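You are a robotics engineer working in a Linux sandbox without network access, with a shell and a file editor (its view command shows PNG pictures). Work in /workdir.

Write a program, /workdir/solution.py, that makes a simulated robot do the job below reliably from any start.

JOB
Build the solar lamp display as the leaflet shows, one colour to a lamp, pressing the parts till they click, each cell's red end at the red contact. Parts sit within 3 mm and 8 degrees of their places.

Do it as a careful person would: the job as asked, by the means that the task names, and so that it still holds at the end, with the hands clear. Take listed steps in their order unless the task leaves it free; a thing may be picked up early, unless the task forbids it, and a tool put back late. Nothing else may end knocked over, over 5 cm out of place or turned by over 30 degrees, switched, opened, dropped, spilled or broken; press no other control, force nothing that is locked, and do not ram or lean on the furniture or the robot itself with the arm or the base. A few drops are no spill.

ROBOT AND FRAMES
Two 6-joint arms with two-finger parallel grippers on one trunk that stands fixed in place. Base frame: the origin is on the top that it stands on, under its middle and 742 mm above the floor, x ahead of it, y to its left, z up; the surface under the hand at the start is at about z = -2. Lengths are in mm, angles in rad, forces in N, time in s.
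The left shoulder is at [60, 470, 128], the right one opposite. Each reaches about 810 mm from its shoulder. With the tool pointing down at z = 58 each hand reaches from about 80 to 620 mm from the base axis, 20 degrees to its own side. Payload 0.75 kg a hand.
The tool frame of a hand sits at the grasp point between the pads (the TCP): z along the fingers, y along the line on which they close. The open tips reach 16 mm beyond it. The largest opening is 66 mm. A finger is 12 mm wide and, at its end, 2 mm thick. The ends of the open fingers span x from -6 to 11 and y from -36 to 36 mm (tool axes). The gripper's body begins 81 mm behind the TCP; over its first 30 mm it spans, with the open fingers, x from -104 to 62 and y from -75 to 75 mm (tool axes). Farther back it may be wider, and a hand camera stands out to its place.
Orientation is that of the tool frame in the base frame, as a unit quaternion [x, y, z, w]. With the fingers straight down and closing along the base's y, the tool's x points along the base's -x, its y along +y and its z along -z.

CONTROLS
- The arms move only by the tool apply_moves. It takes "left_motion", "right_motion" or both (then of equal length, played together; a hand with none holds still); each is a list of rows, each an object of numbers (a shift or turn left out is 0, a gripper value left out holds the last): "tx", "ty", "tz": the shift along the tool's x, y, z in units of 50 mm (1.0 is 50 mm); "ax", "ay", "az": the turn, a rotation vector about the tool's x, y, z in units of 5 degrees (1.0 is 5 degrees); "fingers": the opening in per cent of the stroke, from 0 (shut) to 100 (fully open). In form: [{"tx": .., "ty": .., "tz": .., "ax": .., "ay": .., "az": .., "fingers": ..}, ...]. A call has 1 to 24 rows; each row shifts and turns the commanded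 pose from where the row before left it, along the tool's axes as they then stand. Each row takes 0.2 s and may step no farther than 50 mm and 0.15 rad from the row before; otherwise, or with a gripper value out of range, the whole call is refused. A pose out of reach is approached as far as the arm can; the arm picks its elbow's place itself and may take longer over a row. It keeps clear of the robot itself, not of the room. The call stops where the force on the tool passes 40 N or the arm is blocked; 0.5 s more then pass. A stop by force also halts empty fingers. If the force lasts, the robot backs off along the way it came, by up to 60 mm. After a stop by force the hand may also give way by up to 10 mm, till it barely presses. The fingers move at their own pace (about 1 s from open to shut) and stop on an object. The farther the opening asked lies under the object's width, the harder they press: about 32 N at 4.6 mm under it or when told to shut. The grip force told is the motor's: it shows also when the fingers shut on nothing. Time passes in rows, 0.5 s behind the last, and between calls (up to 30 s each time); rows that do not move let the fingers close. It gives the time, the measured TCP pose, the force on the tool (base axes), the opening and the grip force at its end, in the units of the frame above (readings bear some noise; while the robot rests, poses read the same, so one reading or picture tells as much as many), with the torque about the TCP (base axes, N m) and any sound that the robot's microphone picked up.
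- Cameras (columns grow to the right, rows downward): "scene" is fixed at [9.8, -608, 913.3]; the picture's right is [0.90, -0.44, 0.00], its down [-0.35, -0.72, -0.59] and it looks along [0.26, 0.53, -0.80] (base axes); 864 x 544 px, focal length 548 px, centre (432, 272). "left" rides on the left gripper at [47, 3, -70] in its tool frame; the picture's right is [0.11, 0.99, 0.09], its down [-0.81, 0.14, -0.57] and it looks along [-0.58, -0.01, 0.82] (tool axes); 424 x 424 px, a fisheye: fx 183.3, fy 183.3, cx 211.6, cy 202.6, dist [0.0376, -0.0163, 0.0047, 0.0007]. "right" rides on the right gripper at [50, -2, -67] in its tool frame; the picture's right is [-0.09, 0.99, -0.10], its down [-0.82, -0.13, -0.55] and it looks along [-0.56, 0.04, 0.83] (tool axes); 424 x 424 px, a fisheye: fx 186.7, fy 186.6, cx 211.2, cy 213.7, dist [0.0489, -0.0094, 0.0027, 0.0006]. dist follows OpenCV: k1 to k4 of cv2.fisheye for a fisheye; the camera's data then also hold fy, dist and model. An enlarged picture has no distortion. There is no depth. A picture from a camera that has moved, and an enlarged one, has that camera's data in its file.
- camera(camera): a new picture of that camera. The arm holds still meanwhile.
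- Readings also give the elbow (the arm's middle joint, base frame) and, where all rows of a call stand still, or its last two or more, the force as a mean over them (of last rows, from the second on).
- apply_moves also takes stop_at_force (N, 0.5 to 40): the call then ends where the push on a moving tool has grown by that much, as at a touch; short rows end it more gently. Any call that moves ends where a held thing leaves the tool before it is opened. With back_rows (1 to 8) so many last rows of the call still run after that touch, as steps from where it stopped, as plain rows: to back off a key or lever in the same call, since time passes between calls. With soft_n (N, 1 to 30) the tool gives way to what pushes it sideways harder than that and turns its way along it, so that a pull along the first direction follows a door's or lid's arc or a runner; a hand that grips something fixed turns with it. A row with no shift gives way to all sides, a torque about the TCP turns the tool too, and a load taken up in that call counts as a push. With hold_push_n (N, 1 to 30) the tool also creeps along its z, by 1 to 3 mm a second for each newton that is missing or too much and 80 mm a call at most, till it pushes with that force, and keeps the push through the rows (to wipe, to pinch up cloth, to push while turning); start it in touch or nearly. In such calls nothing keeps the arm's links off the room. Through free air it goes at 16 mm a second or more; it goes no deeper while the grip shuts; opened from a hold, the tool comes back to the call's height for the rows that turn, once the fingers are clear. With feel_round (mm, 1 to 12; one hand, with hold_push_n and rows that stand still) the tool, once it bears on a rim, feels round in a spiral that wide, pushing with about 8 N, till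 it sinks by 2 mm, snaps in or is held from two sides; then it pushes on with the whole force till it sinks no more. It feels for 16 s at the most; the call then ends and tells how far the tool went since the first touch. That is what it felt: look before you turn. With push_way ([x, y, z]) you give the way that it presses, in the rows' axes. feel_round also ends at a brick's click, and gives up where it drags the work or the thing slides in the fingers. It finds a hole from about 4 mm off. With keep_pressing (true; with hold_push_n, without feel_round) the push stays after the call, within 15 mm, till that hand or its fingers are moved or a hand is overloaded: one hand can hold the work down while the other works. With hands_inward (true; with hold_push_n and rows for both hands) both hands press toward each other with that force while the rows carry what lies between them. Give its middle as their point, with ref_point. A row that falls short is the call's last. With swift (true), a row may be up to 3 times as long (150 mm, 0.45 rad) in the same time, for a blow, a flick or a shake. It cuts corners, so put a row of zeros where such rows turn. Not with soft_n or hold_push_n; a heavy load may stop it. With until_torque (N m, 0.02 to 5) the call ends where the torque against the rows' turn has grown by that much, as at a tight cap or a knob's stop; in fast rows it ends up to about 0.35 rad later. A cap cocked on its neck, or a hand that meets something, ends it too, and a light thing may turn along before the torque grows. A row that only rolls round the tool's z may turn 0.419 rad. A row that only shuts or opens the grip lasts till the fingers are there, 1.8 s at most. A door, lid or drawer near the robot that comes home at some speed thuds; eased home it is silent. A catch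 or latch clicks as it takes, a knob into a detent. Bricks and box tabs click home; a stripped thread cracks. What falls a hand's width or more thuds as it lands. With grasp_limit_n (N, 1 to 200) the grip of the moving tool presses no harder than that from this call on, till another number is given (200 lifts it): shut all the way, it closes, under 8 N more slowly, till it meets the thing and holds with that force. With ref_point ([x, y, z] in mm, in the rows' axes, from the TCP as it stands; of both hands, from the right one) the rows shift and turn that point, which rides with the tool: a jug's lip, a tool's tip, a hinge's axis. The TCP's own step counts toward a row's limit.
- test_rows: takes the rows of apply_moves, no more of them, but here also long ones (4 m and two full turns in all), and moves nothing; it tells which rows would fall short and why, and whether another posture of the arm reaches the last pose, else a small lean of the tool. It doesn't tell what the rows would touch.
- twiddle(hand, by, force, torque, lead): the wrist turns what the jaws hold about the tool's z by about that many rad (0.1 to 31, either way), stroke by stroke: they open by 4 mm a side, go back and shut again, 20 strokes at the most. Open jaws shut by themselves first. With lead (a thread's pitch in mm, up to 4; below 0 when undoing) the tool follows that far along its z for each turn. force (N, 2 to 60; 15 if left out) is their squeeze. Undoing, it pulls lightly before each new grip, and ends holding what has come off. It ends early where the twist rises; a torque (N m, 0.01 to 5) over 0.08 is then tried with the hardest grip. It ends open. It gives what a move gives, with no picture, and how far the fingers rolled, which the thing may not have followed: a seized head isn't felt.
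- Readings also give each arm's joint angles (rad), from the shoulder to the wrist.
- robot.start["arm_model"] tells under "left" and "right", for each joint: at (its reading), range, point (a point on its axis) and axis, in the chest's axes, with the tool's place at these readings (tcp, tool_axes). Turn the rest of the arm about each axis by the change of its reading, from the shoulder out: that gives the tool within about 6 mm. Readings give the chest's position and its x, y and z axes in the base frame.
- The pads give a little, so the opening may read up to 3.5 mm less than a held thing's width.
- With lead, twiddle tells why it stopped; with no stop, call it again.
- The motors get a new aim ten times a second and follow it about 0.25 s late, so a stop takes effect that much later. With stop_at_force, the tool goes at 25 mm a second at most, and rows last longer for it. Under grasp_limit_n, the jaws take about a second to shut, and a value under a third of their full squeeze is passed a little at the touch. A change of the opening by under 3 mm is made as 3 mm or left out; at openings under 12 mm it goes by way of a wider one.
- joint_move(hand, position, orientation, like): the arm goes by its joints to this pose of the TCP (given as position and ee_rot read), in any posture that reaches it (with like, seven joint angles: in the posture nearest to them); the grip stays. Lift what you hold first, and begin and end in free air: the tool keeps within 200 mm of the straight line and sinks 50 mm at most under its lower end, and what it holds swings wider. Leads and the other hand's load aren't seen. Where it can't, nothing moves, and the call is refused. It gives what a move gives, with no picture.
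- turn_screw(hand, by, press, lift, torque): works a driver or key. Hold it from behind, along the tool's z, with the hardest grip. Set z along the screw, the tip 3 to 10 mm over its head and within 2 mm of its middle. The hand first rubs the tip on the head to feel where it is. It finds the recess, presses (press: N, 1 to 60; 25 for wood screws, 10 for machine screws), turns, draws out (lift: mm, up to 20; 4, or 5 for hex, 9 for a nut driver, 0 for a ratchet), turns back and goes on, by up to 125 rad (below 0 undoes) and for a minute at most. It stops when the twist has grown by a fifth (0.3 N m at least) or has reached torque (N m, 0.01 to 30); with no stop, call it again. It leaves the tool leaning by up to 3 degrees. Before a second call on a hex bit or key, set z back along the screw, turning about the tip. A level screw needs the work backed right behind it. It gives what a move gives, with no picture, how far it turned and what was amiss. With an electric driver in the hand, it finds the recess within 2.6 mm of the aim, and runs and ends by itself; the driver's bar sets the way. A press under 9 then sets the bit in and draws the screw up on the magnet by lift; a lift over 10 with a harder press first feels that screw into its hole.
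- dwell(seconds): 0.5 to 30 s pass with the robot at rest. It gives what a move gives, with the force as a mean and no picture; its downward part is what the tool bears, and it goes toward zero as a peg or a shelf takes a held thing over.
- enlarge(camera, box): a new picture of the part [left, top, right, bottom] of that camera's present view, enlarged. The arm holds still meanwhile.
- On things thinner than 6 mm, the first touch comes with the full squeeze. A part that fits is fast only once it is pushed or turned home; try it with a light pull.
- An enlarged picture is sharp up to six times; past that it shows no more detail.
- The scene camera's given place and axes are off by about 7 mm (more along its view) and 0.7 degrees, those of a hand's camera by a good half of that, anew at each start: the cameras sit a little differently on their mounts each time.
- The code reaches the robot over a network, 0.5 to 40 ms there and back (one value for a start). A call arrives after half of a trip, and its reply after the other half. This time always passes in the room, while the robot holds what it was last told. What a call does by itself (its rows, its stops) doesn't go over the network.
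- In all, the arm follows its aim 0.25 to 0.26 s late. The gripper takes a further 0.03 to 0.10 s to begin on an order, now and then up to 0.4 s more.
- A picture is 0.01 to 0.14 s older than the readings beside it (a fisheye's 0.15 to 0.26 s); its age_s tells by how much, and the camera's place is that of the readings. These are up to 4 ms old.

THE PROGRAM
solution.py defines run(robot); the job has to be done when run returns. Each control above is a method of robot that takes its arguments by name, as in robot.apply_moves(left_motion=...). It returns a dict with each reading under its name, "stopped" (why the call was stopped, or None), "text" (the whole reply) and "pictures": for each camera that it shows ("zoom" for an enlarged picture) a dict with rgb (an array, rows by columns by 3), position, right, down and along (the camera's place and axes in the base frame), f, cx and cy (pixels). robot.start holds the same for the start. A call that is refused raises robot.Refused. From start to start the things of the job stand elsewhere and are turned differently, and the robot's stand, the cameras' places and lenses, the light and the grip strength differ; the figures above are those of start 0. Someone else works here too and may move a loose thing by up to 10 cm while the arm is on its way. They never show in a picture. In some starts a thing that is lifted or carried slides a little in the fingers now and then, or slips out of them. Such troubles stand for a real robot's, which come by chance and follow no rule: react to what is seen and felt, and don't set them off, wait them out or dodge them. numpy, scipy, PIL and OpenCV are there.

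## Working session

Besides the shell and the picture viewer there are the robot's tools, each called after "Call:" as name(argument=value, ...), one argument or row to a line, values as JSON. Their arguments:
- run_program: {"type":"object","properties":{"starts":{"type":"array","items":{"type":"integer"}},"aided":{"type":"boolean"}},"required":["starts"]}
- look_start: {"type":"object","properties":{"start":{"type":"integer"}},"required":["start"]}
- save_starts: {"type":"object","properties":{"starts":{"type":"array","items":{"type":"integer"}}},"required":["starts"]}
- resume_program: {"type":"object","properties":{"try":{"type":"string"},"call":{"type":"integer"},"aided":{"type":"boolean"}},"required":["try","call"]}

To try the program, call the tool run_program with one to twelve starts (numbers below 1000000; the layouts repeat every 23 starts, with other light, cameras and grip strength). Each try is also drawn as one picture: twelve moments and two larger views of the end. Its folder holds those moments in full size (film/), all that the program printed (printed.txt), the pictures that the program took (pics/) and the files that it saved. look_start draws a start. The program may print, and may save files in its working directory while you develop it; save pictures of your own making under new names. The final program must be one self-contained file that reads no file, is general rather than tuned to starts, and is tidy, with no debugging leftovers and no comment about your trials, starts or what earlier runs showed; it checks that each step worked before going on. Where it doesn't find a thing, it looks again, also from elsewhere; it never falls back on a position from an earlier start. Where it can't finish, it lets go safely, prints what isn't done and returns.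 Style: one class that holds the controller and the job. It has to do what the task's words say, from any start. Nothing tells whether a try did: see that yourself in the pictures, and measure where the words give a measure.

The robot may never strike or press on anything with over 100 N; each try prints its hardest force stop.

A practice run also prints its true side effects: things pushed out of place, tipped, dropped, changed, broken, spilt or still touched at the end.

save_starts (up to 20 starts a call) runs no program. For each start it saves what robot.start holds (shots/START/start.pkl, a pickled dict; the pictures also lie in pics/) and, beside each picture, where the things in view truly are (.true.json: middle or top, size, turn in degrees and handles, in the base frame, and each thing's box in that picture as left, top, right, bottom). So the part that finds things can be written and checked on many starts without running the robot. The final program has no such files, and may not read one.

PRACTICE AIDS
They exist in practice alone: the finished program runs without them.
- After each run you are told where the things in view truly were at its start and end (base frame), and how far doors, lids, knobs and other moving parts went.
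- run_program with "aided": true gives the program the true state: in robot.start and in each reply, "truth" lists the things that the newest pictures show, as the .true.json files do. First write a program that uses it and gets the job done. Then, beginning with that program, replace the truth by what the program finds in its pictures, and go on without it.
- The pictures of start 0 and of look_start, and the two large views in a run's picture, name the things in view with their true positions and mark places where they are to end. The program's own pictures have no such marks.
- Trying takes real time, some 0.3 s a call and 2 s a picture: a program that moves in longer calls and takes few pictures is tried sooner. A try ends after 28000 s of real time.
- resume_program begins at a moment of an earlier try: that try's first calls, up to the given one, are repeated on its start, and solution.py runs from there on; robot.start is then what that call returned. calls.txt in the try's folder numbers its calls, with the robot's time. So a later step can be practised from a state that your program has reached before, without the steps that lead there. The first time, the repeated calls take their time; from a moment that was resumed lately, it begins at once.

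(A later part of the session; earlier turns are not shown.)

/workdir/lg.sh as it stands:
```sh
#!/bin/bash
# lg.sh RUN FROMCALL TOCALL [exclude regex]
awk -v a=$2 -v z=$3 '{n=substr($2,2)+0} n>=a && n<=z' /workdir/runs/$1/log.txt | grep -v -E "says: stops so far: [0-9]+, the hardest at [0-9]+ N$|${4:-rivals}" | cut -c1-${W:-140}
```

```bash
cd /workdir; python sm.py 050; grep CELL runs/050*/log.txt | cut -c1-170
```

```text
== 050_start14 1703.0 #1169 real 1760 cpu 204
surveyed 273.6 #148
 #148 ospike c1.1 l-65 p24 a0.82; #195 wspike c0.0 l-55 
  #209 says: stopped in row 8 (left hand): the held thing left the tool; the commanded pose is now the measured one
  #209 STOPPED left stopped in row 8 (left hand): the held thing left the tool; the commanded pose is now the measured one
  #209 TROUBLE the white spike did not come up
  #213 TROUBLE the white spike is not in the fingers
 #217 wspike c1.7 l-65 p18 a0.93; #258 bspike c6.2 l-65 
  #276 TROUBLE the black spike is not seen well in the hand
  #280 TROUBLE the black spike is not seen well in the hand
 #317 bspike c0.2 l-45 p24 a0.8; #354 otube c9.2 l-95 
  #368 MOVED orange tube [607.0, 142.0, 5.0] [604.0, 142.0, 5.0] 90
 p18 a0.82; #393 wtube c0.4 l-55 
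  #409 TROUBLE the white tube has slid in the fingers
 p18 a0.72; #437 btube c0.0 l-55 p6 a0.7; #471 olens c0.0 r-25 
  #478 TROUBLE the orange lens is not where it was
 #486 olens c0.0 r-25 p18 a0.64; #526 wlens c0.0 r-25 p24 a0.68; #562 blens c0.0 r-25 p18 a0.71; #597 ohead c0.3 r-35 p18 a0.66; #630 whead c0.0 r-25 p18 a0.68; #669 bhead c0.0 r-25 
  #680 MOVED black head [437.0, -458.0, 9.0] [439.0, -458.0, 9.0] 0
 p18 a0.67; #704 ocell c16.9 l0 RELAY #727 ocell c2.6 l110 p12! PUSH p12 a0.69; #777 wcell c16.5 l-90 RELAY #798 wcell c1.5 l100 
  #827 MOVED white lens [268.0, -42.0, 168.0] [268.0, -39.0, 168.0] 2
  #827 MOVED white head [268.0, -42.0, 207.0] [267.0, -38.0, 207.0] 2
  #828 MOVED white lens [268.0, -39.0, 168.0] [268.0, -42.0, 168.0] 0
  #828 MOVED white head [267.0, -38.0, 207.0] [268.0, -42.0, 207.0] 0
 p12 PUSH p12 a0.78; #845 bcell c17.9 l90 RELAY #868 bcell c1.2 l90 p12 PUSH p12 a0.77; #922 olid c1.4 r-25 p18 a0.78; #961 wlid c1.4 r-25 p18 a0.81; #998 blid c1.4 r-25 p12 a0.65; #1040 psign c10.2 l55 RELAY 
  #1053 MOVED price sign [402.0, 202.0, 50.0] [401.0, 205.0, 50.0] 3
  #1095 TROUBLE the price sign did not go into its seat
  #1114 TROUBLE the price sign did not go into its seat
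 p12! a0.8;
== 050_start17 1480.3 #1037 real 1438 cpu 138
surveyed 254.2 #147
 #147 ospike c4.4 l-65 p18 a0.86; #185 wspike c17.0 l-95 RELAY 
  #209 MOVED white spike [280.0, -60.0, 7.0] [280.0, -50.0, 7.0] 83
 #210 wspike c1.3 r-65 p18 a0.93; #250 bspike c0.2 l-65 p18 a0.74; #289 otube c4.4 l-75 p24 a0.72; #326 wtube c3.6 l-75 p18 a0.7; #367 btube c0.0 l-55 p18 a0.75; #406 olens c0.2 r-35 p24 a0.62; #447 wlens c0.0 l-25 p24 a0.64; #489 blens c0.2 r-35 p18 a0.66; #530 ohead c0.5 r-35 p24 a0.69; #566 whead c0.4 r-35 
  #582 TROUBLE the white head has slid in the fingers
 p24 a0.7; #608 bhead c1.1 r-35 
  #612 MOVED black head [239.0, -318.0, 12.0] [285.0, -400.0, 12.0] 0
  #614 TROUBLE the black head is not where it was
 #620 bhead c1.0 r-35 p18 a0.68; #657 ocell c0.0 l-90 p6 PUSH p12 a0.71; #706 wcell c8.3 l0 RELAY #729 wcell c0.0 l-90 p6 PUSH p12 a0.71; #780 bcell c5.6 l100 RELAY #803 bcell c0.2 l-80 p12! PUSH p12 a0.68; #852 olid c0.8 l-45 p18 a0.7; #892 wlid c0.2 r-35 p24 a0.86; #936 blid c1.0 r-45 
  #951 MOVED black lid [409.0, -31.0, 9.0] [411.0, -31.0, 9.0] 0
  #952 TROUBLE the fingers did not get round the black lid
 #952 blid c2.8 r-45 p18 a0.73; #991 psign c0.2 l-25 p12! a0.75;
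== 050_start35 1357.5 #966 real 1395 cpu 145
surveyed 255.2 #150
 #150 ospike c0.2 l-45 p18 a0.85; #189 wspike c1.3 r-45 p18 a0.87; #230 bspike c0.3 l-45 p24 a0.81; #269 otube c7.4 l-65 
  #283 MOVED orange tube [456.0, 59.0, 10.0] [454.0, 58.0, 10.0] 90
 p12 a0.73; #307 wtube c2.2 l-75 p12 a0.64; #346 btube c0.0 l-45 p18 a0.75; #380 olens c0.0 r-25 p12 a0.61; #421 wlens c0.0 r-25 p24 a0.62; #457 blens c0.0 r-25 p18 a0.63; #494 ohead c0.3 r-25 p18 a0.64; #528 whead c0.0 r-25 p24 a0.63; #564 bhead c0.0 r-25 p24 a0.67; #603 ocell c8.1 l-90 RELAY #628 ocell c0.0 r-90 p12 PUSH p12 a0.68; #679 wcell c0.3 r80 p12! PUSH p12 a0.64; #731 bcell c0.5 l100 p12 PUSH p12 a0.78; #780 olid c0.0 r-25 p18 a0.76; #822 wlid c0.0 r-25 p12 a0.78; #861 blid c0.0 r-25 p18 a0.58; #899 psign c5.0 l55 RELAY p12! a0.73;
== 050_start37 2146.0 #1461 real 2285 cpu 275
surveyed 269.9 #149
 #149 ospike c0.7 l-65 p24 a0.82; #191 wspike c0.0 l-55 p18 a0.86; #227 bspike c6.0 l-65 p18 a0.78; #263 otube c9.9 l-95 p18 a0.76; #303 wtube c0.7 l-65 p18 a0.78; #340 btube c0.0 l-55 p18 a0.64; #378 olens c0.0 r-25 p18 a0.63; #419 wlens c0.0 r-25 p24 a0.7; #457 blens c0.0 r-25 p18 a0.71; #494 ohead c0.3 r-35 p18 a0.66; #531 whead c0.0 r-25 p18 a0.71; #569 bhead c0.0 r-25 p18 a0.72; #604 ocell c16.1 l7 RELAY #630 ocell c2.6 l110 p12! PUSH p12 a0.66; #680 wcell c16.6 l-90 RELAY #702 wcell c1.5 l100 
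  #731 MOVED black head [172.0, -31.0, 227.0] [172.0, -29.0, 227.0] 0
  #731 MOVED white lens [268.0, -42.0, 168.0] [268.0, -39.0, 168.0] 2
  #731 MOVED white head [268.0, -42.0, 207.0] [268.0, -38.0, 208.0] 2
  #732 MOVED black head [172.0, -29.0, 227.0] [172.0, -31.0, 227.0] 0
  #732 MOVED white lens [268.0, -39.0, 168.0] [268.0, -42.0, 168.0] 0
  #732 MOVED white head [268.0, -38.0, 208.0] [268.0, -42.0, 207.0] 0
 p12 PUSH p12 a0.72; #752 bcell c17.0 l97 RELAY #781 bcell c1.2 l90 
  #811 MOVED black tube [172.0, -31.0, 117.0] [172.0, -29.0, 117.0] 1
  #811 MOVED black lens [172.0, -31.0, 187.0] [172.0, -27.0, 187.0] 1
  #812 MOVED black tube [172.0, -29.0, 117.0] [172.0, -31.0, 117.0] 0
  #812 MOVED black lens [172.0, -27.0, 187.0] [172.0, -31.0, 187.0] 0
 p12 PUSH p12 a0.75; #830 olid c1.4 r-25 p18 a0.78; #878 wlid c1.4 r-25 
  #881 MOVED white lid [523.0, -490.0, 5.0] [574.0, -519.0, 5.0] 0
  #882 MOVED white lid [574.0, -519.0, 5.0] [579.0, -522.0, 5.0] 0
  #884 TROUBLE the white lid is not where it was
 #888 wlid c1.4 r-25 
  #907 TROUBLE the white lid has slid in the fingers
 p24 a0.89; #938 blid c1.4 r-25 p18 a0.66; #976 psign c10.1 l55 RELAY 
  #989 MOVED price sign [402.0, 202.0, 50.0] [400.0, 205.0, 50.0] 4
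  #1034 TROUBLE the price sign did not go into its seat
  #1058 TROUBLE the price sign did not go into its seat
  #1182 MOVED price sign [125.0, -197.0, -3.0] [125.0, -197.0, -5.0] 90
 #1192 psign c11.8 r90 RELAY 
  #1386 says: stopped in row 8 (left hand): the held thing left the tool; the commanded pose is now the measured one
  #1386 STOPPED left stopped in row 8 (left hand): the held thing left the tool; the commanded pose is now the measured one
  #1386 TROUBLE the left arm was stopped on its way
  #1390 TROUBLE the price sign is not in the fingers
 #1396 psign c12.4 l90 RELAY 
  #1434 TROUBLE the price sign has slid in the fingers
 p12! a0.78;
== 050_start38 1530.3 #1038 real 1469 cpu 169
surveyed 249.8 #141
 #141 ospike c0.0 l-55 p24 a0.77; #182 wspike c1.7 l-65 p24 a0.8; #218 bspike c7.1 l-65 
  #231 MOVED black spike [195.0, 534.0, 5.0] [197.0, 540.0, 7.0] 90
  #236 TROUBLE the black spike has slid in the fingers
 p24 a0.67; #263 otube c0.4 l-65 p12 a0.69; #300 wtube c7.6 l-85 p18 a0.68; #342 btube c0.0 l-45 
  #354 MOVED black tube [384.0, 439.0, 55.0] [386.0, 438.0, 55.0] 1
 p12 a0.65; #379 olens c0.2 r-35 p24 a0.55; #419 wlens c0.0 l-25 p24 a0.6; #458 blens c5.0 r-25 RELAY 
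  #469 TROUBLE the black lens is not where it was
 #477 blens c5.0 r-25 RELAY 
  #488 MOVED black lens [375.0, -222.0, 25.0] [373.0, -222.0, 25.0] 0
 #499 blens c0.0 l-25 p18 a0.58; #537 ohead c0.2 r-35 p18 a0.62; #575 whead c5.0 r-25 RELAY #599 whead c0.0 l-25 p24 a0.57; #643 bhead c5.0 r-25 RELAY #667 bhead c0.0 l-25 p18 a0.54; #705 ocell c4.3 l-100 p12 PUSH p12 a0.66; #757 wcell c1.1 l110 p12! PUSH p12 a0.58; 
  1214.8 #807   TRUE white cell [ 0.6 -0.3  2.8] 0 7
 #807 bcell c0.1 l90 p12! PUSH p12 a0.72; #856 olid c0.4 r-35 p18 a0.76; #896 wlid c0.0 l-25 p18 a0.77; #940 blid c0.0 l-25 p12 a0.41; #979 psign c5.2 l-5 
  #1007 TROUBLE the price sign did not go into its seat
 p12! a0.88;
== 050_start40 1445.5 #993 real 1413 cpu 147
surveyed 279.5 #152
 #152 ospike c4.7 l-65 p24 a0.89; #192 wspike c19.0 l-95 RELAY #217 wspike c0.2 r-65 p18 a0.92; #256 bspike c0.2 l-65 p18 a0.85; #294 otube c5.2 l-75 
  #297 MOVED orange tube [428.0, 313.0, 8.0] [433.0, 293.0, 8.0] 90
  #298 MOVED orange tube [433.0, 293.0, 8.0] [439.0, 263.0, 8.0] 90
  #300 TROUBLE the orange tube is not where it was
 #304 otube c1.6 l-65 p18 a0.81; #339 wtube c3.8 l-75 
  #349 MOVED white tube [244.0, 336.0, 16.0] [244.0, 338.0, 16.0] 90
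 p18 a0.57; #375 btube c0.0 l-55 p24 a0.74; #410 olens c0.2 r-35 p18 a0.6; #447 wlens c0.0 l-25 
  #465 MOVED orange lens [385.0, -266.0, 26.0] [182.0, 149.0, 139.0] 0
 p24 a0.66; #486 blens c0.2 r-35 p18 a0.64; #528 ohead c0.5 r-35 p18 a0.68; #563 whead c0.5 r-35 p18 a0.65; #602 bhead c1.2 r-35 p24 a0.74; #638 ocell c0.0 l-90 p12 PUSH p12 a0.76; 
  1016.7 #690   TRUE orange cell [0.5 0.5 2.2] 1 1
 #690 wcell c9.2 l0 RELAY #712 wcell c0.0 l-90 p12 PUSH p12 a0.77; #765 bcell c5.6 l100 RELAY #787 bcell c0.2 l-80 p6 PUSH p12 a0.73; #834 olid c0.8 l-35 p18 a0.81; #874 wlid c0.2 r-35 p18 a0.85; #914 blid c0.9 r-45 p18 a0.68; #953 psign c0.1 l-35 p12! a0.79;
runs/050_start14/log.txt:1107.8 #763   CELL released False []
runs/050_start14/log.txt:1126.2 #777   CELL after cell []
runs/050_start14/log.txt:1197.5 #831   CELL released True []
runs/050_start14/log.txt:1216.5 #845   CELL after cell []
runs/050_start14/log.txt:1307.3 #908   CELL released True [('bla', array([0. , 0. , 0.8]))]
runs/050_start14/log.txt:1326.1 #922   CELL after cell [('bla', array([ 0. ,  0. , -0.2]))]
runs/050_start14/log.txt:1377.7 #961   CELL after lid [('bla', array([ 0. ,  0. , -0.2]))]
runs/050_start14/log.txt:1422.9 #998   CELL after lid [('bla', array([ 0. ,  0. , -0.2]))]
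runs/050_start14/log.txt:1482.1 #1040   CELL after lid [('bla', array([ 0. ,  0. , -0.2]))]
runs/050_start17/log.txt:1004.2 #692   CELL released True []
runs/050_start17/log.txt:1022.9 #706   CELL after cell []
runs/050_start17/log.txt:1109.2 #766   CELL released True [('whi', array([ 0. ,  0. , -0.3]))]
runs/050_start17/log.txt:1127.9 #780   CELL after cell [('whi', array([ 0. ,  0. , -0.3]))]
runs/050_start17/log.txt:1212.4 #838   CELL released False [('whi', array([ 0. ,  0. , -0.3]))]
runs/050_start17/log.txt:1232.1 #852   CELL after cell [('whi', array([ 0. ,  0. , -0.3]))]
runs/050_start17/log.txt:1286.1 #892   CELL after lid [('whi', array([ 0. ,  0. , -0.3]))]
runs/050_start17/log.txt:1345.6 #936   CELL after lid [('whi', array([ 0. ,  0. , -0.3]))]
runs/050_start17/log.txt:1412.0 #991   CELL after lid [('whi', array([ 0. ,  0. , -0.3]))]
runs/050_start35/log.txt: 942.7 #665   CELL released True []
runs/050_start35/log.txt: 961.2 #679   CELL after cell []
runs/050_start35/log.txt:1006.7 #717   CELL released False []
runs/050_start35/log.txt:1025.3 #731   CELL after cell []
runs/050_start35/log.txt:1071.8 #766   CELL released True [('bla', array([ 0. ,  0. , -0.3]))]
runs/050_start35/log.txt:1090.3 #780   CELL after cell [('bla', array([ 0. ,  0. , -0.3]))]
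runs/050_start35/log.txt:1143.3 #822   CELL after lid [('bla', array([ 0. ,  0. , -0.3]))]
runs/050_start35/log.txt:1190.3 #861   CELL after lid [('bla', array([ 0. ,  0. , -0.3]))]
runs/050_start35/log.txt:1238.5 #899   CELL after lid [('bla', array([ 0. ,  0. , -0.3]))]
runs/050_start37/log.txt: 954.9 #666   CELL released False []
runs/050_start37/log.txt: 974.2 #680   CELL after cell []
runs/050_start37/log.txt:1049.0 #735   CELL released True []
runs/050_start37/log.txt:1072.5 #752   CELL after cell []
runs/050_start37/log.txt:1164.5 #815   CELL released True [('bla', array([0. , 0. , 0.8]))]
runs/050_start37/log.txt:1184.9 #830   CELL after cell [('bla', array([ 0. ,  0. , -0.2]))]
runs/050_start37/log.txt:1252.1 #878   CELL after lid [('bla', array([ 0. ,  0. , -0.2]))]
runs/050_start37/log.txt:1330.1 #938   CELL after lid [('bla', array([ 0. ,  0. , -0.2]))]
runs/050_start37/log.txt:1379.7 #976   CELL after lid [('bla', array([ 0. ,  0. , -0.2]))]
runs/050_start38/log.txt:1126.2 #743   CELL released True [('ora', array([0. , 0. , 0.3]))]
runs/050_start38/log.txt:1145.2 #757   CELL after cell [('ora', array([0. , 0. , 0.3]))]
runs/050_start38/log.txt:1196.0 #793   CELL released False [('whi', array([0. , 0. , 4.3])), ('ora', array([0. , 0. , 0.3]))]
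runs/050_start38/log.txt:1214.8 #807   CELL after cell [('whi', array([0. , 0. , 2.3])), ('ora', array([0. , 0. , 0.3]))]
runs/050_start38/log.txt:1256.9 #841   CELL released False [('whi', array([0. , 0. , 2.3])), ('ora', array([0. , 0. , 0.3]))]
runs/050_start38/log.txt:1277.5 #856   CELL after cell [('whi', array([0. , 0. , 2.3])), ('ora', array([0. , 0. , 0.3]))]
runs/050_start38/log.txt:1332.3 #896   CELL after lid [('whi', array([0. , 0. , 2.3])), ('ora', array([ 0. ,  0. , -0.7]))]
runs/050_start38/log.txt:1393.4 #940   CELL after lid [('whi', array([0. , 0. , 1.3])), ('ora', array([ 0. ,  0. , -0.7]))]
runs/050_start38/log.txt:1442.2 #979   CELL after lid [('whi', array([0. , 0. , 1.3])), ('ora', array([ 0. ,  0. , -0.7]))]
runs/050_start40/log.txt: 996.4 #675   CELL released True []
runs/050_start40/log.txt:1016.7 #690   CELL after cell []
runs/050_start40/log.txt:1108.8 #751   CELL released True [('whi', array([ 0. ,  0. , -0.2]))]
runs/050_start40/log.txt:1128.7 #765   CELL after cell [('whi', array([ 0. ,  0. , -0.2]))]
runs/050_start40/log.txt:1211.5 #820   CELL released True [('whi', array([ 0. ,  0. , -0.2]))]
runs/050_start40/log.txt:1231.2 #834   CELL after cell [('whi', array([ 0. ,  0. , -0.2]))]
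runs/050_start40/log.txt:1283.0 #874   CELL after lid [('whi', array([ 0. ,  0. , -0.2]))]
runs/050_start40/log.txt:1337.6 #914   CELL after lid [('whi', array([ 0. ,  0. , -0.2]))]
runs/050_start40/log.txt:1385.5 #953   CELL after lid [('whi', array([ 0. ,  0. , -0.2]))]
```

```bash
cd /workdir && W=170 ./lg.sh 050_start37 976 1200
```

```text
1379.7 #976   CELL after lid [('bla', array([ 0. ,  0. , -0.2]))]
1379.7 #976   TRUE black lid [ 0.5 -0.4  0.5] -180 0
1379.7 #976 STATE black lid
1379.7 #976 price sign cost 10.1 left lean 55 open 20 RELAY [400.5 205.2   0.4]
1404.2 #983   see 0.67 0.54 [401.1 210.6  44.5] [ 1.7  6.1 -4.5] [ 0.6 -1.2 -0. ]
1408.4 #987   see 0.52 0.36 [402.  207.6  42.5] [ 0.6 -5.4 -0.6] [-2.7 -0.7  0.2]
1410.4 #988   down [-0.  -0.3  1.4]
1411.7 #989    MOVED price sign [402.0, 202.0, 50.0] [400.0, 205.0, 50.0] 4
1411.7 #989   gap 3.3 4.3 32.8 [-1.1 -1.9  0.2]
1447.1 #993   held 0.74 [-0.5  0.2 -1.8] [0.2 0.8 0.2]
1447.1 #993   pass 8.3 7.9 [ 161.  -219.2  130.1] 120 -63
1461.3 #998   see 0.63 0.4 [ 158.5 -217.1  180.8] [-3.9  4.3  2.1] [2.6 2.1 0.4]
1467.8 #1003   see 0.68 0.47 [ 157.6 -217.2  181. ] [-1.2 -0.7  0.2] [-0.7  0.5  0.2]
1469.3 #1004   down [ 0.4 -0.7  0.2]
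1470.3 #1005   dragged [ 0.3  0.  -0.1] [ 0.  -0.1  0.1]
1470.3 #1005   gap 16.1 16.8 33.2 [ 0.5 -0.7 -0. ]
1500.8 #1015   held 0.39 [-1.5  0.1  0.7] [ 0.5  1.6 -0.1]
1500.8 #1017   seat 0.61 0.83 50 [ 0.2 -2.5  0.9] [-0.  -0.2 -0.4] [ 0.4  0.1 -0.1]
1516.1 #1028   held 0.39 [-0.  0. -0.] [0.3 0.3 0.1]
1516.1 #1030   seat 0.59 0.8 50 [ 0.1 -2.1  0.9] [-0.1 -0.2 -0.2] [ 0.2 -0.  -0.1]
1518.6 #1031   hover [ 0.4 -0.   8.2]
1520.2 #1032   press 0 False [0.2, -2.6, 8.4] [1.4 0.7 8. ]
1521.3 #1033   press 6 False [-0.8, 0.4, 14.4] [1.3 0.8 7.9]
1522.7 #1034 TROUBLE the price sign did not go into its seat
1526.9 #1038   held 0.38 [-0.  -0.1 -0.1] [0.1 0.5 0.3]
1526.9 #1040   seat 0.61 0.83 54 [ 0.2 -2.5  0.7] [-0.1 -0.1 -0.2] [ 0.2 -0.1 -0.1]
1542.4 #1051   held 0.38 [ 0. -0.  0.] [0.3 0.  0.1]
1542.4 #1053   seat 0.58 0.81 48 [ 0.3 -2.1  0.8] [-0.1 -0.2 -0.3] [ 0.1 -0.4  0. ]
1546.4 #1055   hover [0.2 0.  8.3]
1548.0 #1056   press 0 False [-2.9, -2.1, 8.5] [ 0.5 -0.5  8.1]
1549.1 #1057   press 6 False [-6.4, -6.2, 14.0] [ 0.6 -0.1  8. ]
1550.3 #1058 TROUBLE the price sign did not go into its seat
1554.5 #1062   held 0.39 [-0.1 -0.1 -0. ] [-0.1  0.2  0.4]
1554.5 #1064   seat 0.59 0.83 53 [ 0.3 -2.1  0.9] [-0.1 -0.2 -0.3] [ 0.2 -0.1 -0. ]
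1570.2 #1075   held 0.4 [ 0. -0. -0.] [ 0.  -0.  -0.1]
1570.2 #1077   seat 0.57 0.76 49 [ 0.2 -2.2  0.7] [-0.1 -0.3 -0.3] [ 0.1 -0.2 -0. ]
1576.0 #1080   hover [ 0.1 -0.2  7.5]
1577.5 #1081   press 0 False [-4.5, -4.4, 9.5] [0.3 0.3 8.2]
1578.7 #1082   press 6 False [-4.8, -5.2, 12.7] [0.5 1.  8.1]
1579.8 #1083 TROUBLE the price sign did not go into its seat
1584.2 #1087   held 0.4 [-0.1 -0.   0. ] [0.1 1.1 0.3]
1584.2 #1089   seat 0.6 0.85 53 [ 0.2 -2.2  0.9] [-0.1 -0.2 -0.3] [ 0.4 -0.  -0.2]
1590.2 #1094   held 0.39 [ 0.1  0.  -0.1] [ 0.  -0.1 -0.1]
1590.2 #1096   seat 0.58 0.73 48 [ 0.3 -2.1  0.6] [-0.1 -0.2 -0.2] [ 0.2 -0.3  0. ]
1598.9 #1101   hover [ 0.3 -0.4  8.2]
1600.5 #1102   press 0 False [-0.4, -1.0, 9.1] [-0.6  1.3  8.5]
1601.9 #1103   press 6 False [-3.9, -2.9, 14.1] [-0.5  1.5  8.4]
1603.1 #1104 TROUBLE the price sign did not go into its seat
1607.3 #1108   held 0.4 [-0.1 -0.   0.1] [ 0.1 -0.   0. ]
1607.3 #1110   seat 0.6 0.8 52 [ 0.5 -2.3  0.9] [-0.1 -0.2 -0.3] [ 0.3 -0.  -0.2]
1611.9 #1114   held 0.39 [ 0.1  0.1 -0.1] [-0.1  0.  -0.2]
1611.9 #1116   seat 0.58 0.78 48 [ 0.3 -2.1  0.7] [-0.1 -0.2 -0.2] [ 0.  -0.4  0. ]
1625.2 #1124   hover [0.3 0.1 7.1]
1626.7 #1125   press 0 False [-0.9, -1.8, 9.0] [1.  0.9 8. ]
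1627.9 #1126   press 6 False [-2.1, -1.3, 13.0] [1.  0.9 7.9]
1629.0 #1127 TROUBLE the price sign did not go into its seat
1633.2 #1131   held 0.41 [-0.  0. -0.] [-0.1  0.3 -0. ]
1633.2 #1133   seat 0.61 0.8 52 [ 0.2 -2.2  0.9] [-0.1 -0.2 -0.3] [ 0.2 -0.1 -0.1]
1648.7 #1144   held 0.38 [ 0.8 -0.   0.6] [-0.   0.3 -0.2]
1648.7 #1146   seat 0.55 0.77 50 [ 0.2 -2.2  0.6] [-0.1 -0.2 -0.3] [ 0.2 -0.3  0. ]
1648.7 #1146   hover [-0.5  0.2  5.9]
1651.2 #1147   press 0 False [-2.2, -2.1, 9.0] [1.  1.5 8. ]
1652.6 #1148   press 6 False [-1.4, -1.3, 12.7] [1.  1.5 7.9]
1653.9 #1149 TROUBLE the price sign did not go into its seat
1658.1 #1153   held 0.38 [0. 0. 0.] [-0.2  0.7  0.1]
1658.1 #1155   seat 0.61 0.83 50 [ 0.1 -2.2  0.9] [-0.1 -0.1 -0.2] [ 0.4  0.  -0.1]
1673.5 #1166   held 0.39 [ 0.   0.  -0.1] [ 0.1  0.2 -0. ]
1673.5 #1168   seat 0.55 0.76 51 [ 0.2 -2.4  0.7] [-0.1 -0.2 -0.3] [ 0.1 -0.4  0.1]
1673.5 #1168   hover [-0.3  0.3  8. ]
1676.0 #1169   press 0 False [-2.0, -1.6, 8.2] [0.4 1.2 8.2]
1677.3 #1170   press 6 False [-1.8, 0.1, 13.9] [0.5 1.5 8.1]
1678.7 #1171 TROUBLE the price sign did not go into its seat
1691.4 #1176   held 0.39 [0.  0.1 0. ] [-0.5  0.5 -0.3]
1699.0 #1182    MOVED price sign [125.0, -197.0, -3.0] [125.0, -197.0, -5.0] 90
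1712.6 #1192 price sign cost 11.8 right lean 90 open 33 RELAY [ 164.1 -220.4   -5.8]
1733.0 #1197   see 0.91 0.51 [ 120.9 -197.2   -5.7] [-0.7 -0.5  0.9] [-0.4 -0.5  0.2]
```

```bash
cd /workdir && W=170 ./lg.sh 050_start38 757 810; W=170 ./lg.sh 050_start40 638 690; cat src/30_catalogue.py
```

```text
1145.2 #757   CELL after cell [('ora', array([0. , 0. , 0.3]))]
1145.2 #757   TRUE orange cell [-0.2 -0.9  1.3] 0 18
1145.2 #757 STATE orange cell
1145.2 #757 white cell cost 1.1 left lean 110 open 30 
1162.1 #763   see 0.61 0.59 [124.9 634.4   0.1] [3.6 1.6 0.9] [-0.5 -0.7  0.2]
1166.2 #767   see 0.51 0.48 [124.6 634.6  -0. ] [-0.2  0.2 -0.2] [-0.2 -0.2 -0.1]
1167.7 #768   down [ 0.3 -0.3 -0.8]
1168.9 #769   gap 12.9 14.3 33.1 [-0.1 -0.2 -1.2]
1178.5 #774   held 0.61 [ 0.4  0.1 -0.4] [-0.   1.6  0. ]
1178.5 #776   seat 0.51 0.65 461 [ 1.5 -0.7  2.6] [0.2 0.2 0.1] [-0.1  0.2  0.9]
1183.3 #780   held 0.57 [-0.1 -0.   0.2] [ 0.  -0.2  0. ]
1183.3 #782   seat 0.5 0.74 208 [ 1.5 -0.7  2.7] [0.3 0.2 0.1] [-0.2  0.2  0.5]
1183.3 #782   hover [0.3 0.3 7.5]
1185.5 #783   press 0 False [0.4, 0.3, 3.2] [1.  0.8 1.7]
1187.1 #784   press 0 False [2.0, -0.3, 9.1] [ 0.5 -1.2  3.2]
1188.0 #785   press 6 False [0.8, -1.0, 13.2] [ 0.6 -0.4  3.1]
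1189.0 #786   press 12 False [0.1, -0.3, 20.1] [0.4 0.2 2.9]
1196.0 #793   CELL released False [('whi', array([0. , 0. , 4.3])), ('ora', array([0. , 0. , 0.3]))]
1196.0 #793   push home
1198.1 #795   push [ 0.  0. inf]
1207.6 #799   press 0 False [0.9, -1.4, 8.6] [ 0.6 -1.7  3.5]
1208.6 #800   press 6 False [2.6, -5.1, 9.2] [ 0.3 -0.7  3.4]
1209.5 #801   press 12 True [2.1, -3.2, 11.5] [-0.7  1.2  0.8]
1214.8 #806   after 0.58 [-0.9  0.3  0.8] [-3.5 -0.3  1.1]
1214.8 #807   CELL after cell [('whi', array([0. , 0. , 2.3])), ('ora', array([0. , 0. , 0.3]))]
1214.8 #807   TRUE white cell [ 0.6 -0.3  2.8] 0 7
1214.8 #807 STATE white cell
1214.8 #807 black cell cost 0.1 left lean 90 open 30 
 939.9 #638   after 0.74 [-0.   0.1 -0. ] [ 0.1 -0.  -0.4]
 939.9 #638   TRUE black head [ 0.3 -1.6  0.1] 0 0
 939.9 #638 STATE black head
 939.9 #638 orange cell cost 0.0 left lean -90 open 30 
 956.6 #644   see 0.73 0.68 [385.6 555.9   7.5] [ 1.9 -0.1  0.6] [1.1 0.8 1.3]
 960.6 #648   see 0.69 0.65 [385.8 555.6   7. ] [ 0.2 -0.3 -0.5] [-0.1 -0.   0. ]
 962.4 #649   down [ 0.3 -0.3 -0.4]
 963.3 #650   gap 12.3 13.6 28.6 [ 0.5 -0.9 -0.7]
 978.8 #656   held 0.8 [ 0.4 -0.1 -0.8] [-0.   0.  -0.1]
 978.8 #658   seat 0.61 0.71 464 [0.1 1.1 2.1] [-0.   0.  -0.1] [-0.2 -0.   0.8]
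 984.8 #663   held 0.77 [ 0.   0.  -0.2] [-0. -0.  0.]
 984.8 #665   seat 0.63 0.61 396 [0.4 0.4 2.4] [-0.   0.1 -0. ] [-0.3  0.   0.3]
 984.8 #665   hover [-0.  -0.3  9.2]
 987.2 #666   press 0 False [1.1, -3.3, 5.9] [0.  0.  0.1]
 988.3 #667   press 0 False [0.8, -4.7, 9.6] [ 0.4 -0.5  4.2]
 989.5 #668   press 6 False [0.3, -0.7, 12.1] [ 0.3 -0.8  1.9]
 990.5 #669   press 12 True [1.0, -2.8, 14.7] [-0.2  0.5  1.1]
 996.4 #675   CELL released True []
 996.4 #675   push home
 998.5 #677   push [ 0. inf  0.]
1009.4 #682   press 0 True [-0.3, -0.5, 3.3] [ 0.2 -0.   2.9]
1010.4 #683   press 6 True [0.6, -2.1, 6.8] [-0.4  1.1  0.3]
1011.3 #684   press 12 True [1.6, -2.7, 12.2] [-0.3  0.5  0.2]
1016.7 #689   after 0.76 [-0.4  0.7  1.8] [ 0.2  0.4 -0.1]
1016.7 #690   CELL after cell []
1016.7 #690   TRUE orange cell [0.5 0.5 2.2] 1 1
1016.7 #690 STATE orange cell
1016.7 #690 white cell cost 9.2 left lean 0 open 43 RELAY [206.4 -40.    7.1]
# ---------------------------------------------------------------- the things of the job
# Sizes are nominal; their common scale is measured on the stand. A part's z axis points up in
# the built lamp, but a cell's points to its red end.

COLOURS = ('orange', 'white', 'black')
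STEPS = ('spike', 'tube', 'lens', 'head', 'cell', 'lid')
DISCS = ('head', 'lid')
STAND_TOP = 58
HOLES = (-125, -35, 55)
SLOT = 135
RACK_TOP = 8
STRIPE_PITCH = 4.25
SPINS = {'head': range(0, 180, 20), 'lid': range(0, 90, 18), 'sign': range(0, 180, 20)}
HUES = (('orange',), ('black', 'dark'), ('white', 'glass'), ('green', 'red'), ('yellow',))
TUBE_LENGTHS = {'orange': 64, 'white': 82, 'black': 100}
GLASSES = {'orange': [(14, 20), (25, 52), (25, 58)],
           'white': [(14, 20), (23, 25.6), (28, 40), (26.5, 50), (25, 58)],
           'black': [(22, 20), (25, 23.7), (25, 58)]}


def part_shape(kind, colour):
    if kind == 'spike':
        return union(turned([(1.5, 0), (7.45, 20), (7.45, 50)], colour), turned([(11, 50), (11, 56)], colour),
                     turned([(8, 56), (8, 77), (5.9, 80)], colour))
    if kind == 'tube':
        top = TUBE_LENGTHS[colour]
        return union(turned([(11, 0), (11, top - 14)], colour), ring(9.5, 0 * Z, -Z),
                     turned([(8.95, top - 14), (8.95, top - 2.2), (7.3, top)], colour))
    if kind == 'lens':
        return union(turned([(14.1, 0), (14.1, 20)], 'dark' if colour == 'black' else colour),
                     turned(GLASSES[colour], 'glass', 1), ring(22, 58 * Z))
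    if kind == 'head':
        return union(turned([(20, 0), (21.6, 2), (21.6, 7)], colour), turned([(28, 7), (28, 13.1)], colour),
                     turned([(24.6, 13.1), (24.6, 16), (22.8, 17)], colour),
                     block((15, 18.8), (-5, 5), (17, 29), 'red'), block((-18.8, -15), (-5, 5), (17, 29), None),
                     *(block((-3.8, 3.8), ys, (17, 21.3), colour) for ys in ((7.4, 10.1), (-10.1, -7.4))))
    if kind == 'cell':
        return union(turned([(6.2, 0), (7, 0.8), (7, 19.1)], 'green', 1),
                     turned([(7, 19.1), (7, 26.2), (6.2, 27)], 'red'), turned([(3, 27), (3, 28)], None))
    if kind == 'lid':
        return union(turned([(28.5, 0), (28.5, 21), (26.5, 23)], colour), rectangle((-17, 17), (-17, 17), 23.3),
                     solid_only(list(itertools.product((-17, 17), (-17, 17), (23, 23.3))), None))
    post = [(side * x, y, z) for x, z in ((6.1, 0), (7.8, 4), (7.8, 50)) for side in (-1, 1) for y in (-2, 2)]
    return union(faceted(post, 'yellow'), block((-30.1, 30.1), (-2, 2), (50, 90.2), 'yellow'),
                 *(line((-29, 2 * side, 78.8), (29, 2 * side, 78.8), side * Y) for side in (-1, 1)))


def hold_at(height, width, reach, lean, cost=0.0, leans=range(-145, 146, 10), across=0 * Z, aside=0, final=True,
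            run_up=0, margins=(16, 8)):
    """A way to hold a part.

    The pads close at this height, on its axis or aside of it, and their tips go past that point by the reach.
    Leans are the angles in degrees between tool and axis; lean is the best. Only a final hold can seat the part.
    The hand comes from above, or with a run-up along its fingers, opened by one of the margins beyond the width.
    """
    return Record(point=np.array([aside, 0, height]), width=width, reach=reach, lean=lean, cost=cost, leans=leans,
                  across=turn(across), final=final, run_up=run_up, margins=margins)


# Holds that leave the middle of the sign's board to the other hand.
OFFERS = [hold_at(72, 4, 5, 55, 0, range(15, 76, 10), aside=21),
          hold_at(72, 4, 5, -65, 1, range(-75, -24, 10), aside=-21),
          *(hold_at(height, 15.6, 1.7, 90, 4, (-90, 90), 90 * DEG * Z) for height in (40, 20))]


def scant_holds(kind, colour):
    """Holds that just do to lift a slim part away from something that it lies close to."""
    tube = TUBE_LENGTHS.get(colour, 0)
    girths = {'spike': [(26, 15), (42, 15), (62, 16), (75, 16)], 'cell': [(4, 14), (14, 14), (23, 14)],
              'tube': [(height, 22) for height in range(5, tube - 16, 14)] + [(tube - 5, 18)]}.get(kind, [])
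    holds = [hold_at(height, width, 2, 90 if kind == 'cell' else -75, 4, across=spin * DEG * Z, final=False,
                     margins=(5.5,)) for height, width in girths for spin in (0, 7.5)]
    if kind == 'cell':
        for side, skew, aside in itertools.product((90, -90), (0, -20, 20), (0, -3.5, 3.5)):
            across = turn_of(turn(side * DEG * X) @ turn(skew * DEG * Z))
            holds.append(hold_at(14, 29.6 if skew else 28, 2.5, 0, 4 + abs(skew) / 10 + abs(aside) / 2, (0, 7.5),
                                 across, aside, final=False, margins=(6.5,)))
    return holds


def fitting_of(kind, colour):
    """How a part is handled.

    level: its height over the stand's foot when it is home; depth: how far it goes in; crown: how far above its
    level fingertips can press on it; folds: how many of its turned positions are alike; tilts: how many degrees it
    may be from upright when loose, and how likely that is; rests: the tilts at which it may be put down.
    """
    tube = TUBE_LENGTHS.get(colour, 0)
    head = STAND_TOP + tube + 43
    if kind == 'spike':
        return dict(level=STAND_TOP - 50, depth=50, crown=80, folds=24, tilts={83: 1, 95: 1, 0: 0.7}, rests=(83,),
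                    holds=[hold_at(68, 16, 6, -55), hold_at(38, 15, 4, -75, 3, final=False)])
    if kind == 'tube':
        return dict(level=STAND_TOP + 6, depth=24, crown=tube, folds=24, tilts={90: 1, 0: 1, 180: 0.7}, rests=(90,),
                    holds=[hold_at(36, 22, 6, -50), hold_at(tube - 22, 22, 6, -50, 0.7), hold_at(18, 22, 5, -50, 1.5)])
    if kind == 'lens':
        height, width, lying = {'orange': (53, 50, 78), 'white': (41, 56, 71), 'black': (48, 50, 90)}[colour]
        return dict(level=STAND_TOP + tube - 8, depth=14, crown=49, folds=24, tilts={0: 1, 180: 0.7, lying: 0.9},
                    rests=(0, lying), holds=[hold_at(height, width, 6, -25)])
    if kind == 'head':
        return dict(level=head, depth=7, crown=17, folds=1, tilts={0: 1, 180: 0.8, 146: 0.8, 214: 0.8},
                    rests=(0,), holds=[hold_at(10, 56, 3.5, -25)])
    if kind == 'cell':
        leans = [*range(-140, -39, 10), *range(40, 141, 10)]
        return dict(level=head + 24, depth=13, crown=7, folds=24, tilts={90: 1, 0: 0.7, 180: 0.7}, rests=(90,),
                    holds=[*(hold_at(14 + off, 14, 3, 90, abs(off) / 3, leans) for off in (0, -6, 6)),
                           *(hold_at(14, 28, 3.5, 0, 3, (0,), side * DEG * X, final=False) for side in (90, -90))])
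    if kind == 'lid':
        return dict(level=head + 13, depth=15, crown=23, folds=2, tilts={0: 1, 180: 0.75, 90: 0.7}, rests=(0,),
                    holds=[hold_at(12, 57, 6, -25)])
    return dict(level=STAND_TOP - 30, depth=30, crown=90, folds=2, tilts={0: 1, 90: 0.9}, rests=(90,),
                holds=[hold_at(72, 4, 6, -35, 0, range(-85, 86, 10)),
                       *(hold_at(80, 4, 5, -35, 1, range(-85, 86, 10), aside=off) for off in (-20, 20)),
                       hold_at(76, 60, 6, -35, 2, range(-75, 76, 10), 90 * DEG * Z),
                       hold_at(71, 60, 1.7, -90, 5, (-90, 90), 90 * DEG * Z),
                       hold_at(40, 15.6, 1.7, 90, 0, (-90, 90), 90 * DEG * Z, final=False),
                       hold_at(40.5, 15.6, 4, -70, 5, range(-83, -47, 5), 90 * DEG * Z, run_up=16)])


def resting(part, tilt, angle, place):
    """The pose of a part that lies at this tilt and heading, with its middle over the place."""
    pose = turn(angle * Z) @ turn(tilt * DEG * Y) @ turn(90 * DEG * Z * (part.kind in ('head', 'sign')))
    below = np.r_[carry(pose, middle_of(part.shape))[:2], carry(pose, corners_of(part.shape))[:, 2].min()]
    return shift(place - below) @ pose


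def overturned(part, pose):
    """Whether a head or a lid is off its underside, so that it is in doubt how it is turned about its axis."""
    return part.kind in DISCS and pose[2, 2] < 0.8


def stand_shape():
    return union(block((-180, 180), (-55, 55), (0, 56.4), 'wood'),
                 block((-178.3, 178.3), (-53.8, 53.8), (56.4, STAND_TOP), 'green'),
                 *(ring(8, x * X + STAND_TOP * Z) for x in HOLES),
                 rectangle((SLOT - 8.6, SLOT + 8.6), (-2.7, 2.7), STAND_TOP))


def rack_shape():
    rows = (-39, 21, 81)
    return union(block((-89.5, 89.5), (-112, 112), (0, RACK_TOP), 'wood'),
                 block((-29.2, 10.5), (-68.8, 110.7), (RACK_TOP, 61.6), 'wood'),
                 block((-4.4, 55.2), (-110.8, -84.7), (RACK_TOP, 35.4), 'wood'),
                 *(ring(8.4, np.array([-9.3, y, 61.6])) for y in rows),
                 *(block((x - 1.5, x + 1.5), (y - 5, y + 5), (RACK_TOP, 13), 'wood')
                   for x in (-76.8, -58.5) for y in rows),
                 *(moved(turned([(6.8, RACK_TOP), (6.8, 22.6)], 'wood'), shift([59.3, y, 0])) for y in rows))


SHEET = turn(-90 * DEG * Z) @ turn(57.5 * DEG * X)
PLAN_MIDDLE, PLAN_SCALE = np.array([103, 45, 0]), 0.5217


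def leaflet_shape():
    """The leaning sheet with the frames of its panels and of its plan of the display."""
    plan = moved(rectangle((-180, 180), (-55, 55), 0), shift(PLAN_MIDDLE), PLAN_SCALE)
    sheet = union(block((-215.7, 215.7), (0, 307.7), (-1, 0), 'white'), plan,
                  rectangle((-206.5, 206.5), (6.3, 275.5), 0),
                  *(line((-206, y, 0), (206, y, 0)) for y in (95.5, 185.6)),
                  *(line((x, 95 if x else 6, 0), (x, 275, 0)) for x in (-103.6, 0, 103.6)))
    return union(moved(sheet, SHEET), solid_only(list(itertools.product((5, 200), (-216, 216), (-1, 0))), 'white'))
```

```bash
cd /workdir && export OPENBLAS_NUM_THREADS=1; cat vw.py dev.py; python vw.py 050_start37 held,local 1010 1060
```

```text
# vw.py run tag[,tag] first last [cols size] : kept views with their fits
from dev import *
run,tags,a,z=sys.argv[1],sys.argv[2].split(','),int(sys.argv[3]),int(sys.argv[4]); cols=int(sys.argv[5]) if len(sys.argv)>5 else 3; size=int(sys.argv[6]) if len(sys.argv)>6 else 424
K=kept(run); S=[k for k in K if k.tag=='state'][0].state; P={p.name:moved(part_shape(p.kind,p.colour),np.eye(4),S['scale']) for p in S['parts']}
ims=[]
for k in K:
    if k.tag in tags and a<=k.call<=z:
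        if k.tag=='local': it=[(k.shape,k.pose),(P[k.part],k.held)]
        elif k.tag=='whole': it=[(S['stand'].shape,k.pose)]
        elif hasattr(k,'part'): it=[(P[k.part],k.pose)]
        else: it=[]
        ims.append(draw(k.view,[] if os.environ.get('RAW') else it,size,False,'%s %d %s'%(k.tag,k.call,getattr(k,'part',''))))
cv2.imwrite('v/vw.png',tile(ims,cols)); print(len(ims))
import glob,pickle,json,time,sys,os
_src=''.join(open(_f).read() for _f in sorted(glob.glob('/workdir/src/*.py')))
open('/tmp/all.py','w').write(_src)
def LOG(*a): print(*a)
def KEEP(*a,**k): pass
exec(compile(_src,'/tmp/all.py','exec'))
np.set_printoptions(precision=2,suppress=True,linewidth=170)
def loadv(p):
    d=json.load(open(p+'.json')); d['rgb']=cv2.imread(p+'.png')[...,::-1].copy(); return view_of(d)
def tile(ims,cols):
    h=max(i.shape[0] for i in ims);w=max(i.shape[1] for i in ims)
    M=np.zeros(((len(ims)+cols-1)//cols*h,cols*w,3),np.uint8)
    for k,i in enumerate(ims): M[k//cols*h:k//cols*h+i.shape[0],k%cols*w:k%cols*w+i.shape[1]]=i
    return M
def draw(view,items,size=424,crop=True,text='',gamma=0.8):
    P=[project(view,edge_samples(s,p,view,(),900)[0]) for s,p in items]
    H,W=view.rgb.shape[:2]; A=np.vstack(P) if P else np.zeros((0,2))
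    if crop and len(A): lo,hi=A.min(0),A.max(0); c=(lo+hi)/2; r=(hi-lo).max()*0.58+5; w=h=size; k=size/(2*r)
    else: c=np.array([W,H])/2-.5; k=size/H; w,h=int(W*k),size
    M=np.array([[k,0,w/2-k*c[0]],[0,k,h/2-k*c[1]]])
    src=(255*(view.rgb[...,::-1]/255)**gamma); src[~view.usable,0]+=50
    im=cv2.warpAffine(src.clip(0,255).astype(np.uint8),M,(w,h),flags=cv2.INTER_CUBIC)
    for i,p in enumerate(P):
        for u in (p@M[:,:2].T+M[:,2]).round().astype(int):
            if 0<=u[0]<w and 0<=u[1]<h: im[u[1],u[0]]=[(0,255,255),(255,0,255),(0,255,0)][i%3]
    cv2.putText(im,text,(3,12),0,0.45,(0,0,255),1)
    return im
def rpose(r,h):
    M=shift(r[h+'_position']); M[:3,:3]=Rotation.from_quat(r[h+'_ee_rot']).as_matrix(); return M
def ortho(v,o,a,b,na,nb,step):
    A,B=np.meshgrid(np.arange(na)*step,np.arange(nb)*step); p=project(v,np.array(o)+A[...,None]*a+B[...,None]*b).astype(np.float32)
    im=cv2.remap((255*(v.rgb[...,::-1]/255)**.6).astype(np.uint8),p[...,0],p[...,1],cv2.INTER_LINEAR); k=int(100/step); im[::k,::3]=(0,255,255); im[::3,::k]=(0,255,255); return im
def kept(run,*tags):
    out=[]
    for name in sorted(glob.glob('/workdir/runs/%s/%s.pkl'%(run,'states' if tags==('state',) else 'keep*'))):
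        with open(name,'rb') as f:
            while True:
                try: t,n,d=pickle.load(f)
                except Exception: break
                if t in tags or not tags: out.append(Record(tag=t,call=n,**d))
    return outTraceback (most recent call last):
  File "/workdir/vw.py", line 4, in <module>
    K=kept(run); S=[k for k in K if k.tag=='state'][0].state; P={p.name:moved(part_shape(p.kind,p.colour),np.eye(4),S['scale']) for p in S['parts']}
                   ~~~~~~~~~~~~~~~~~~~~~~~~~~~~~~~~^^^
IndexError: list index out of range
```

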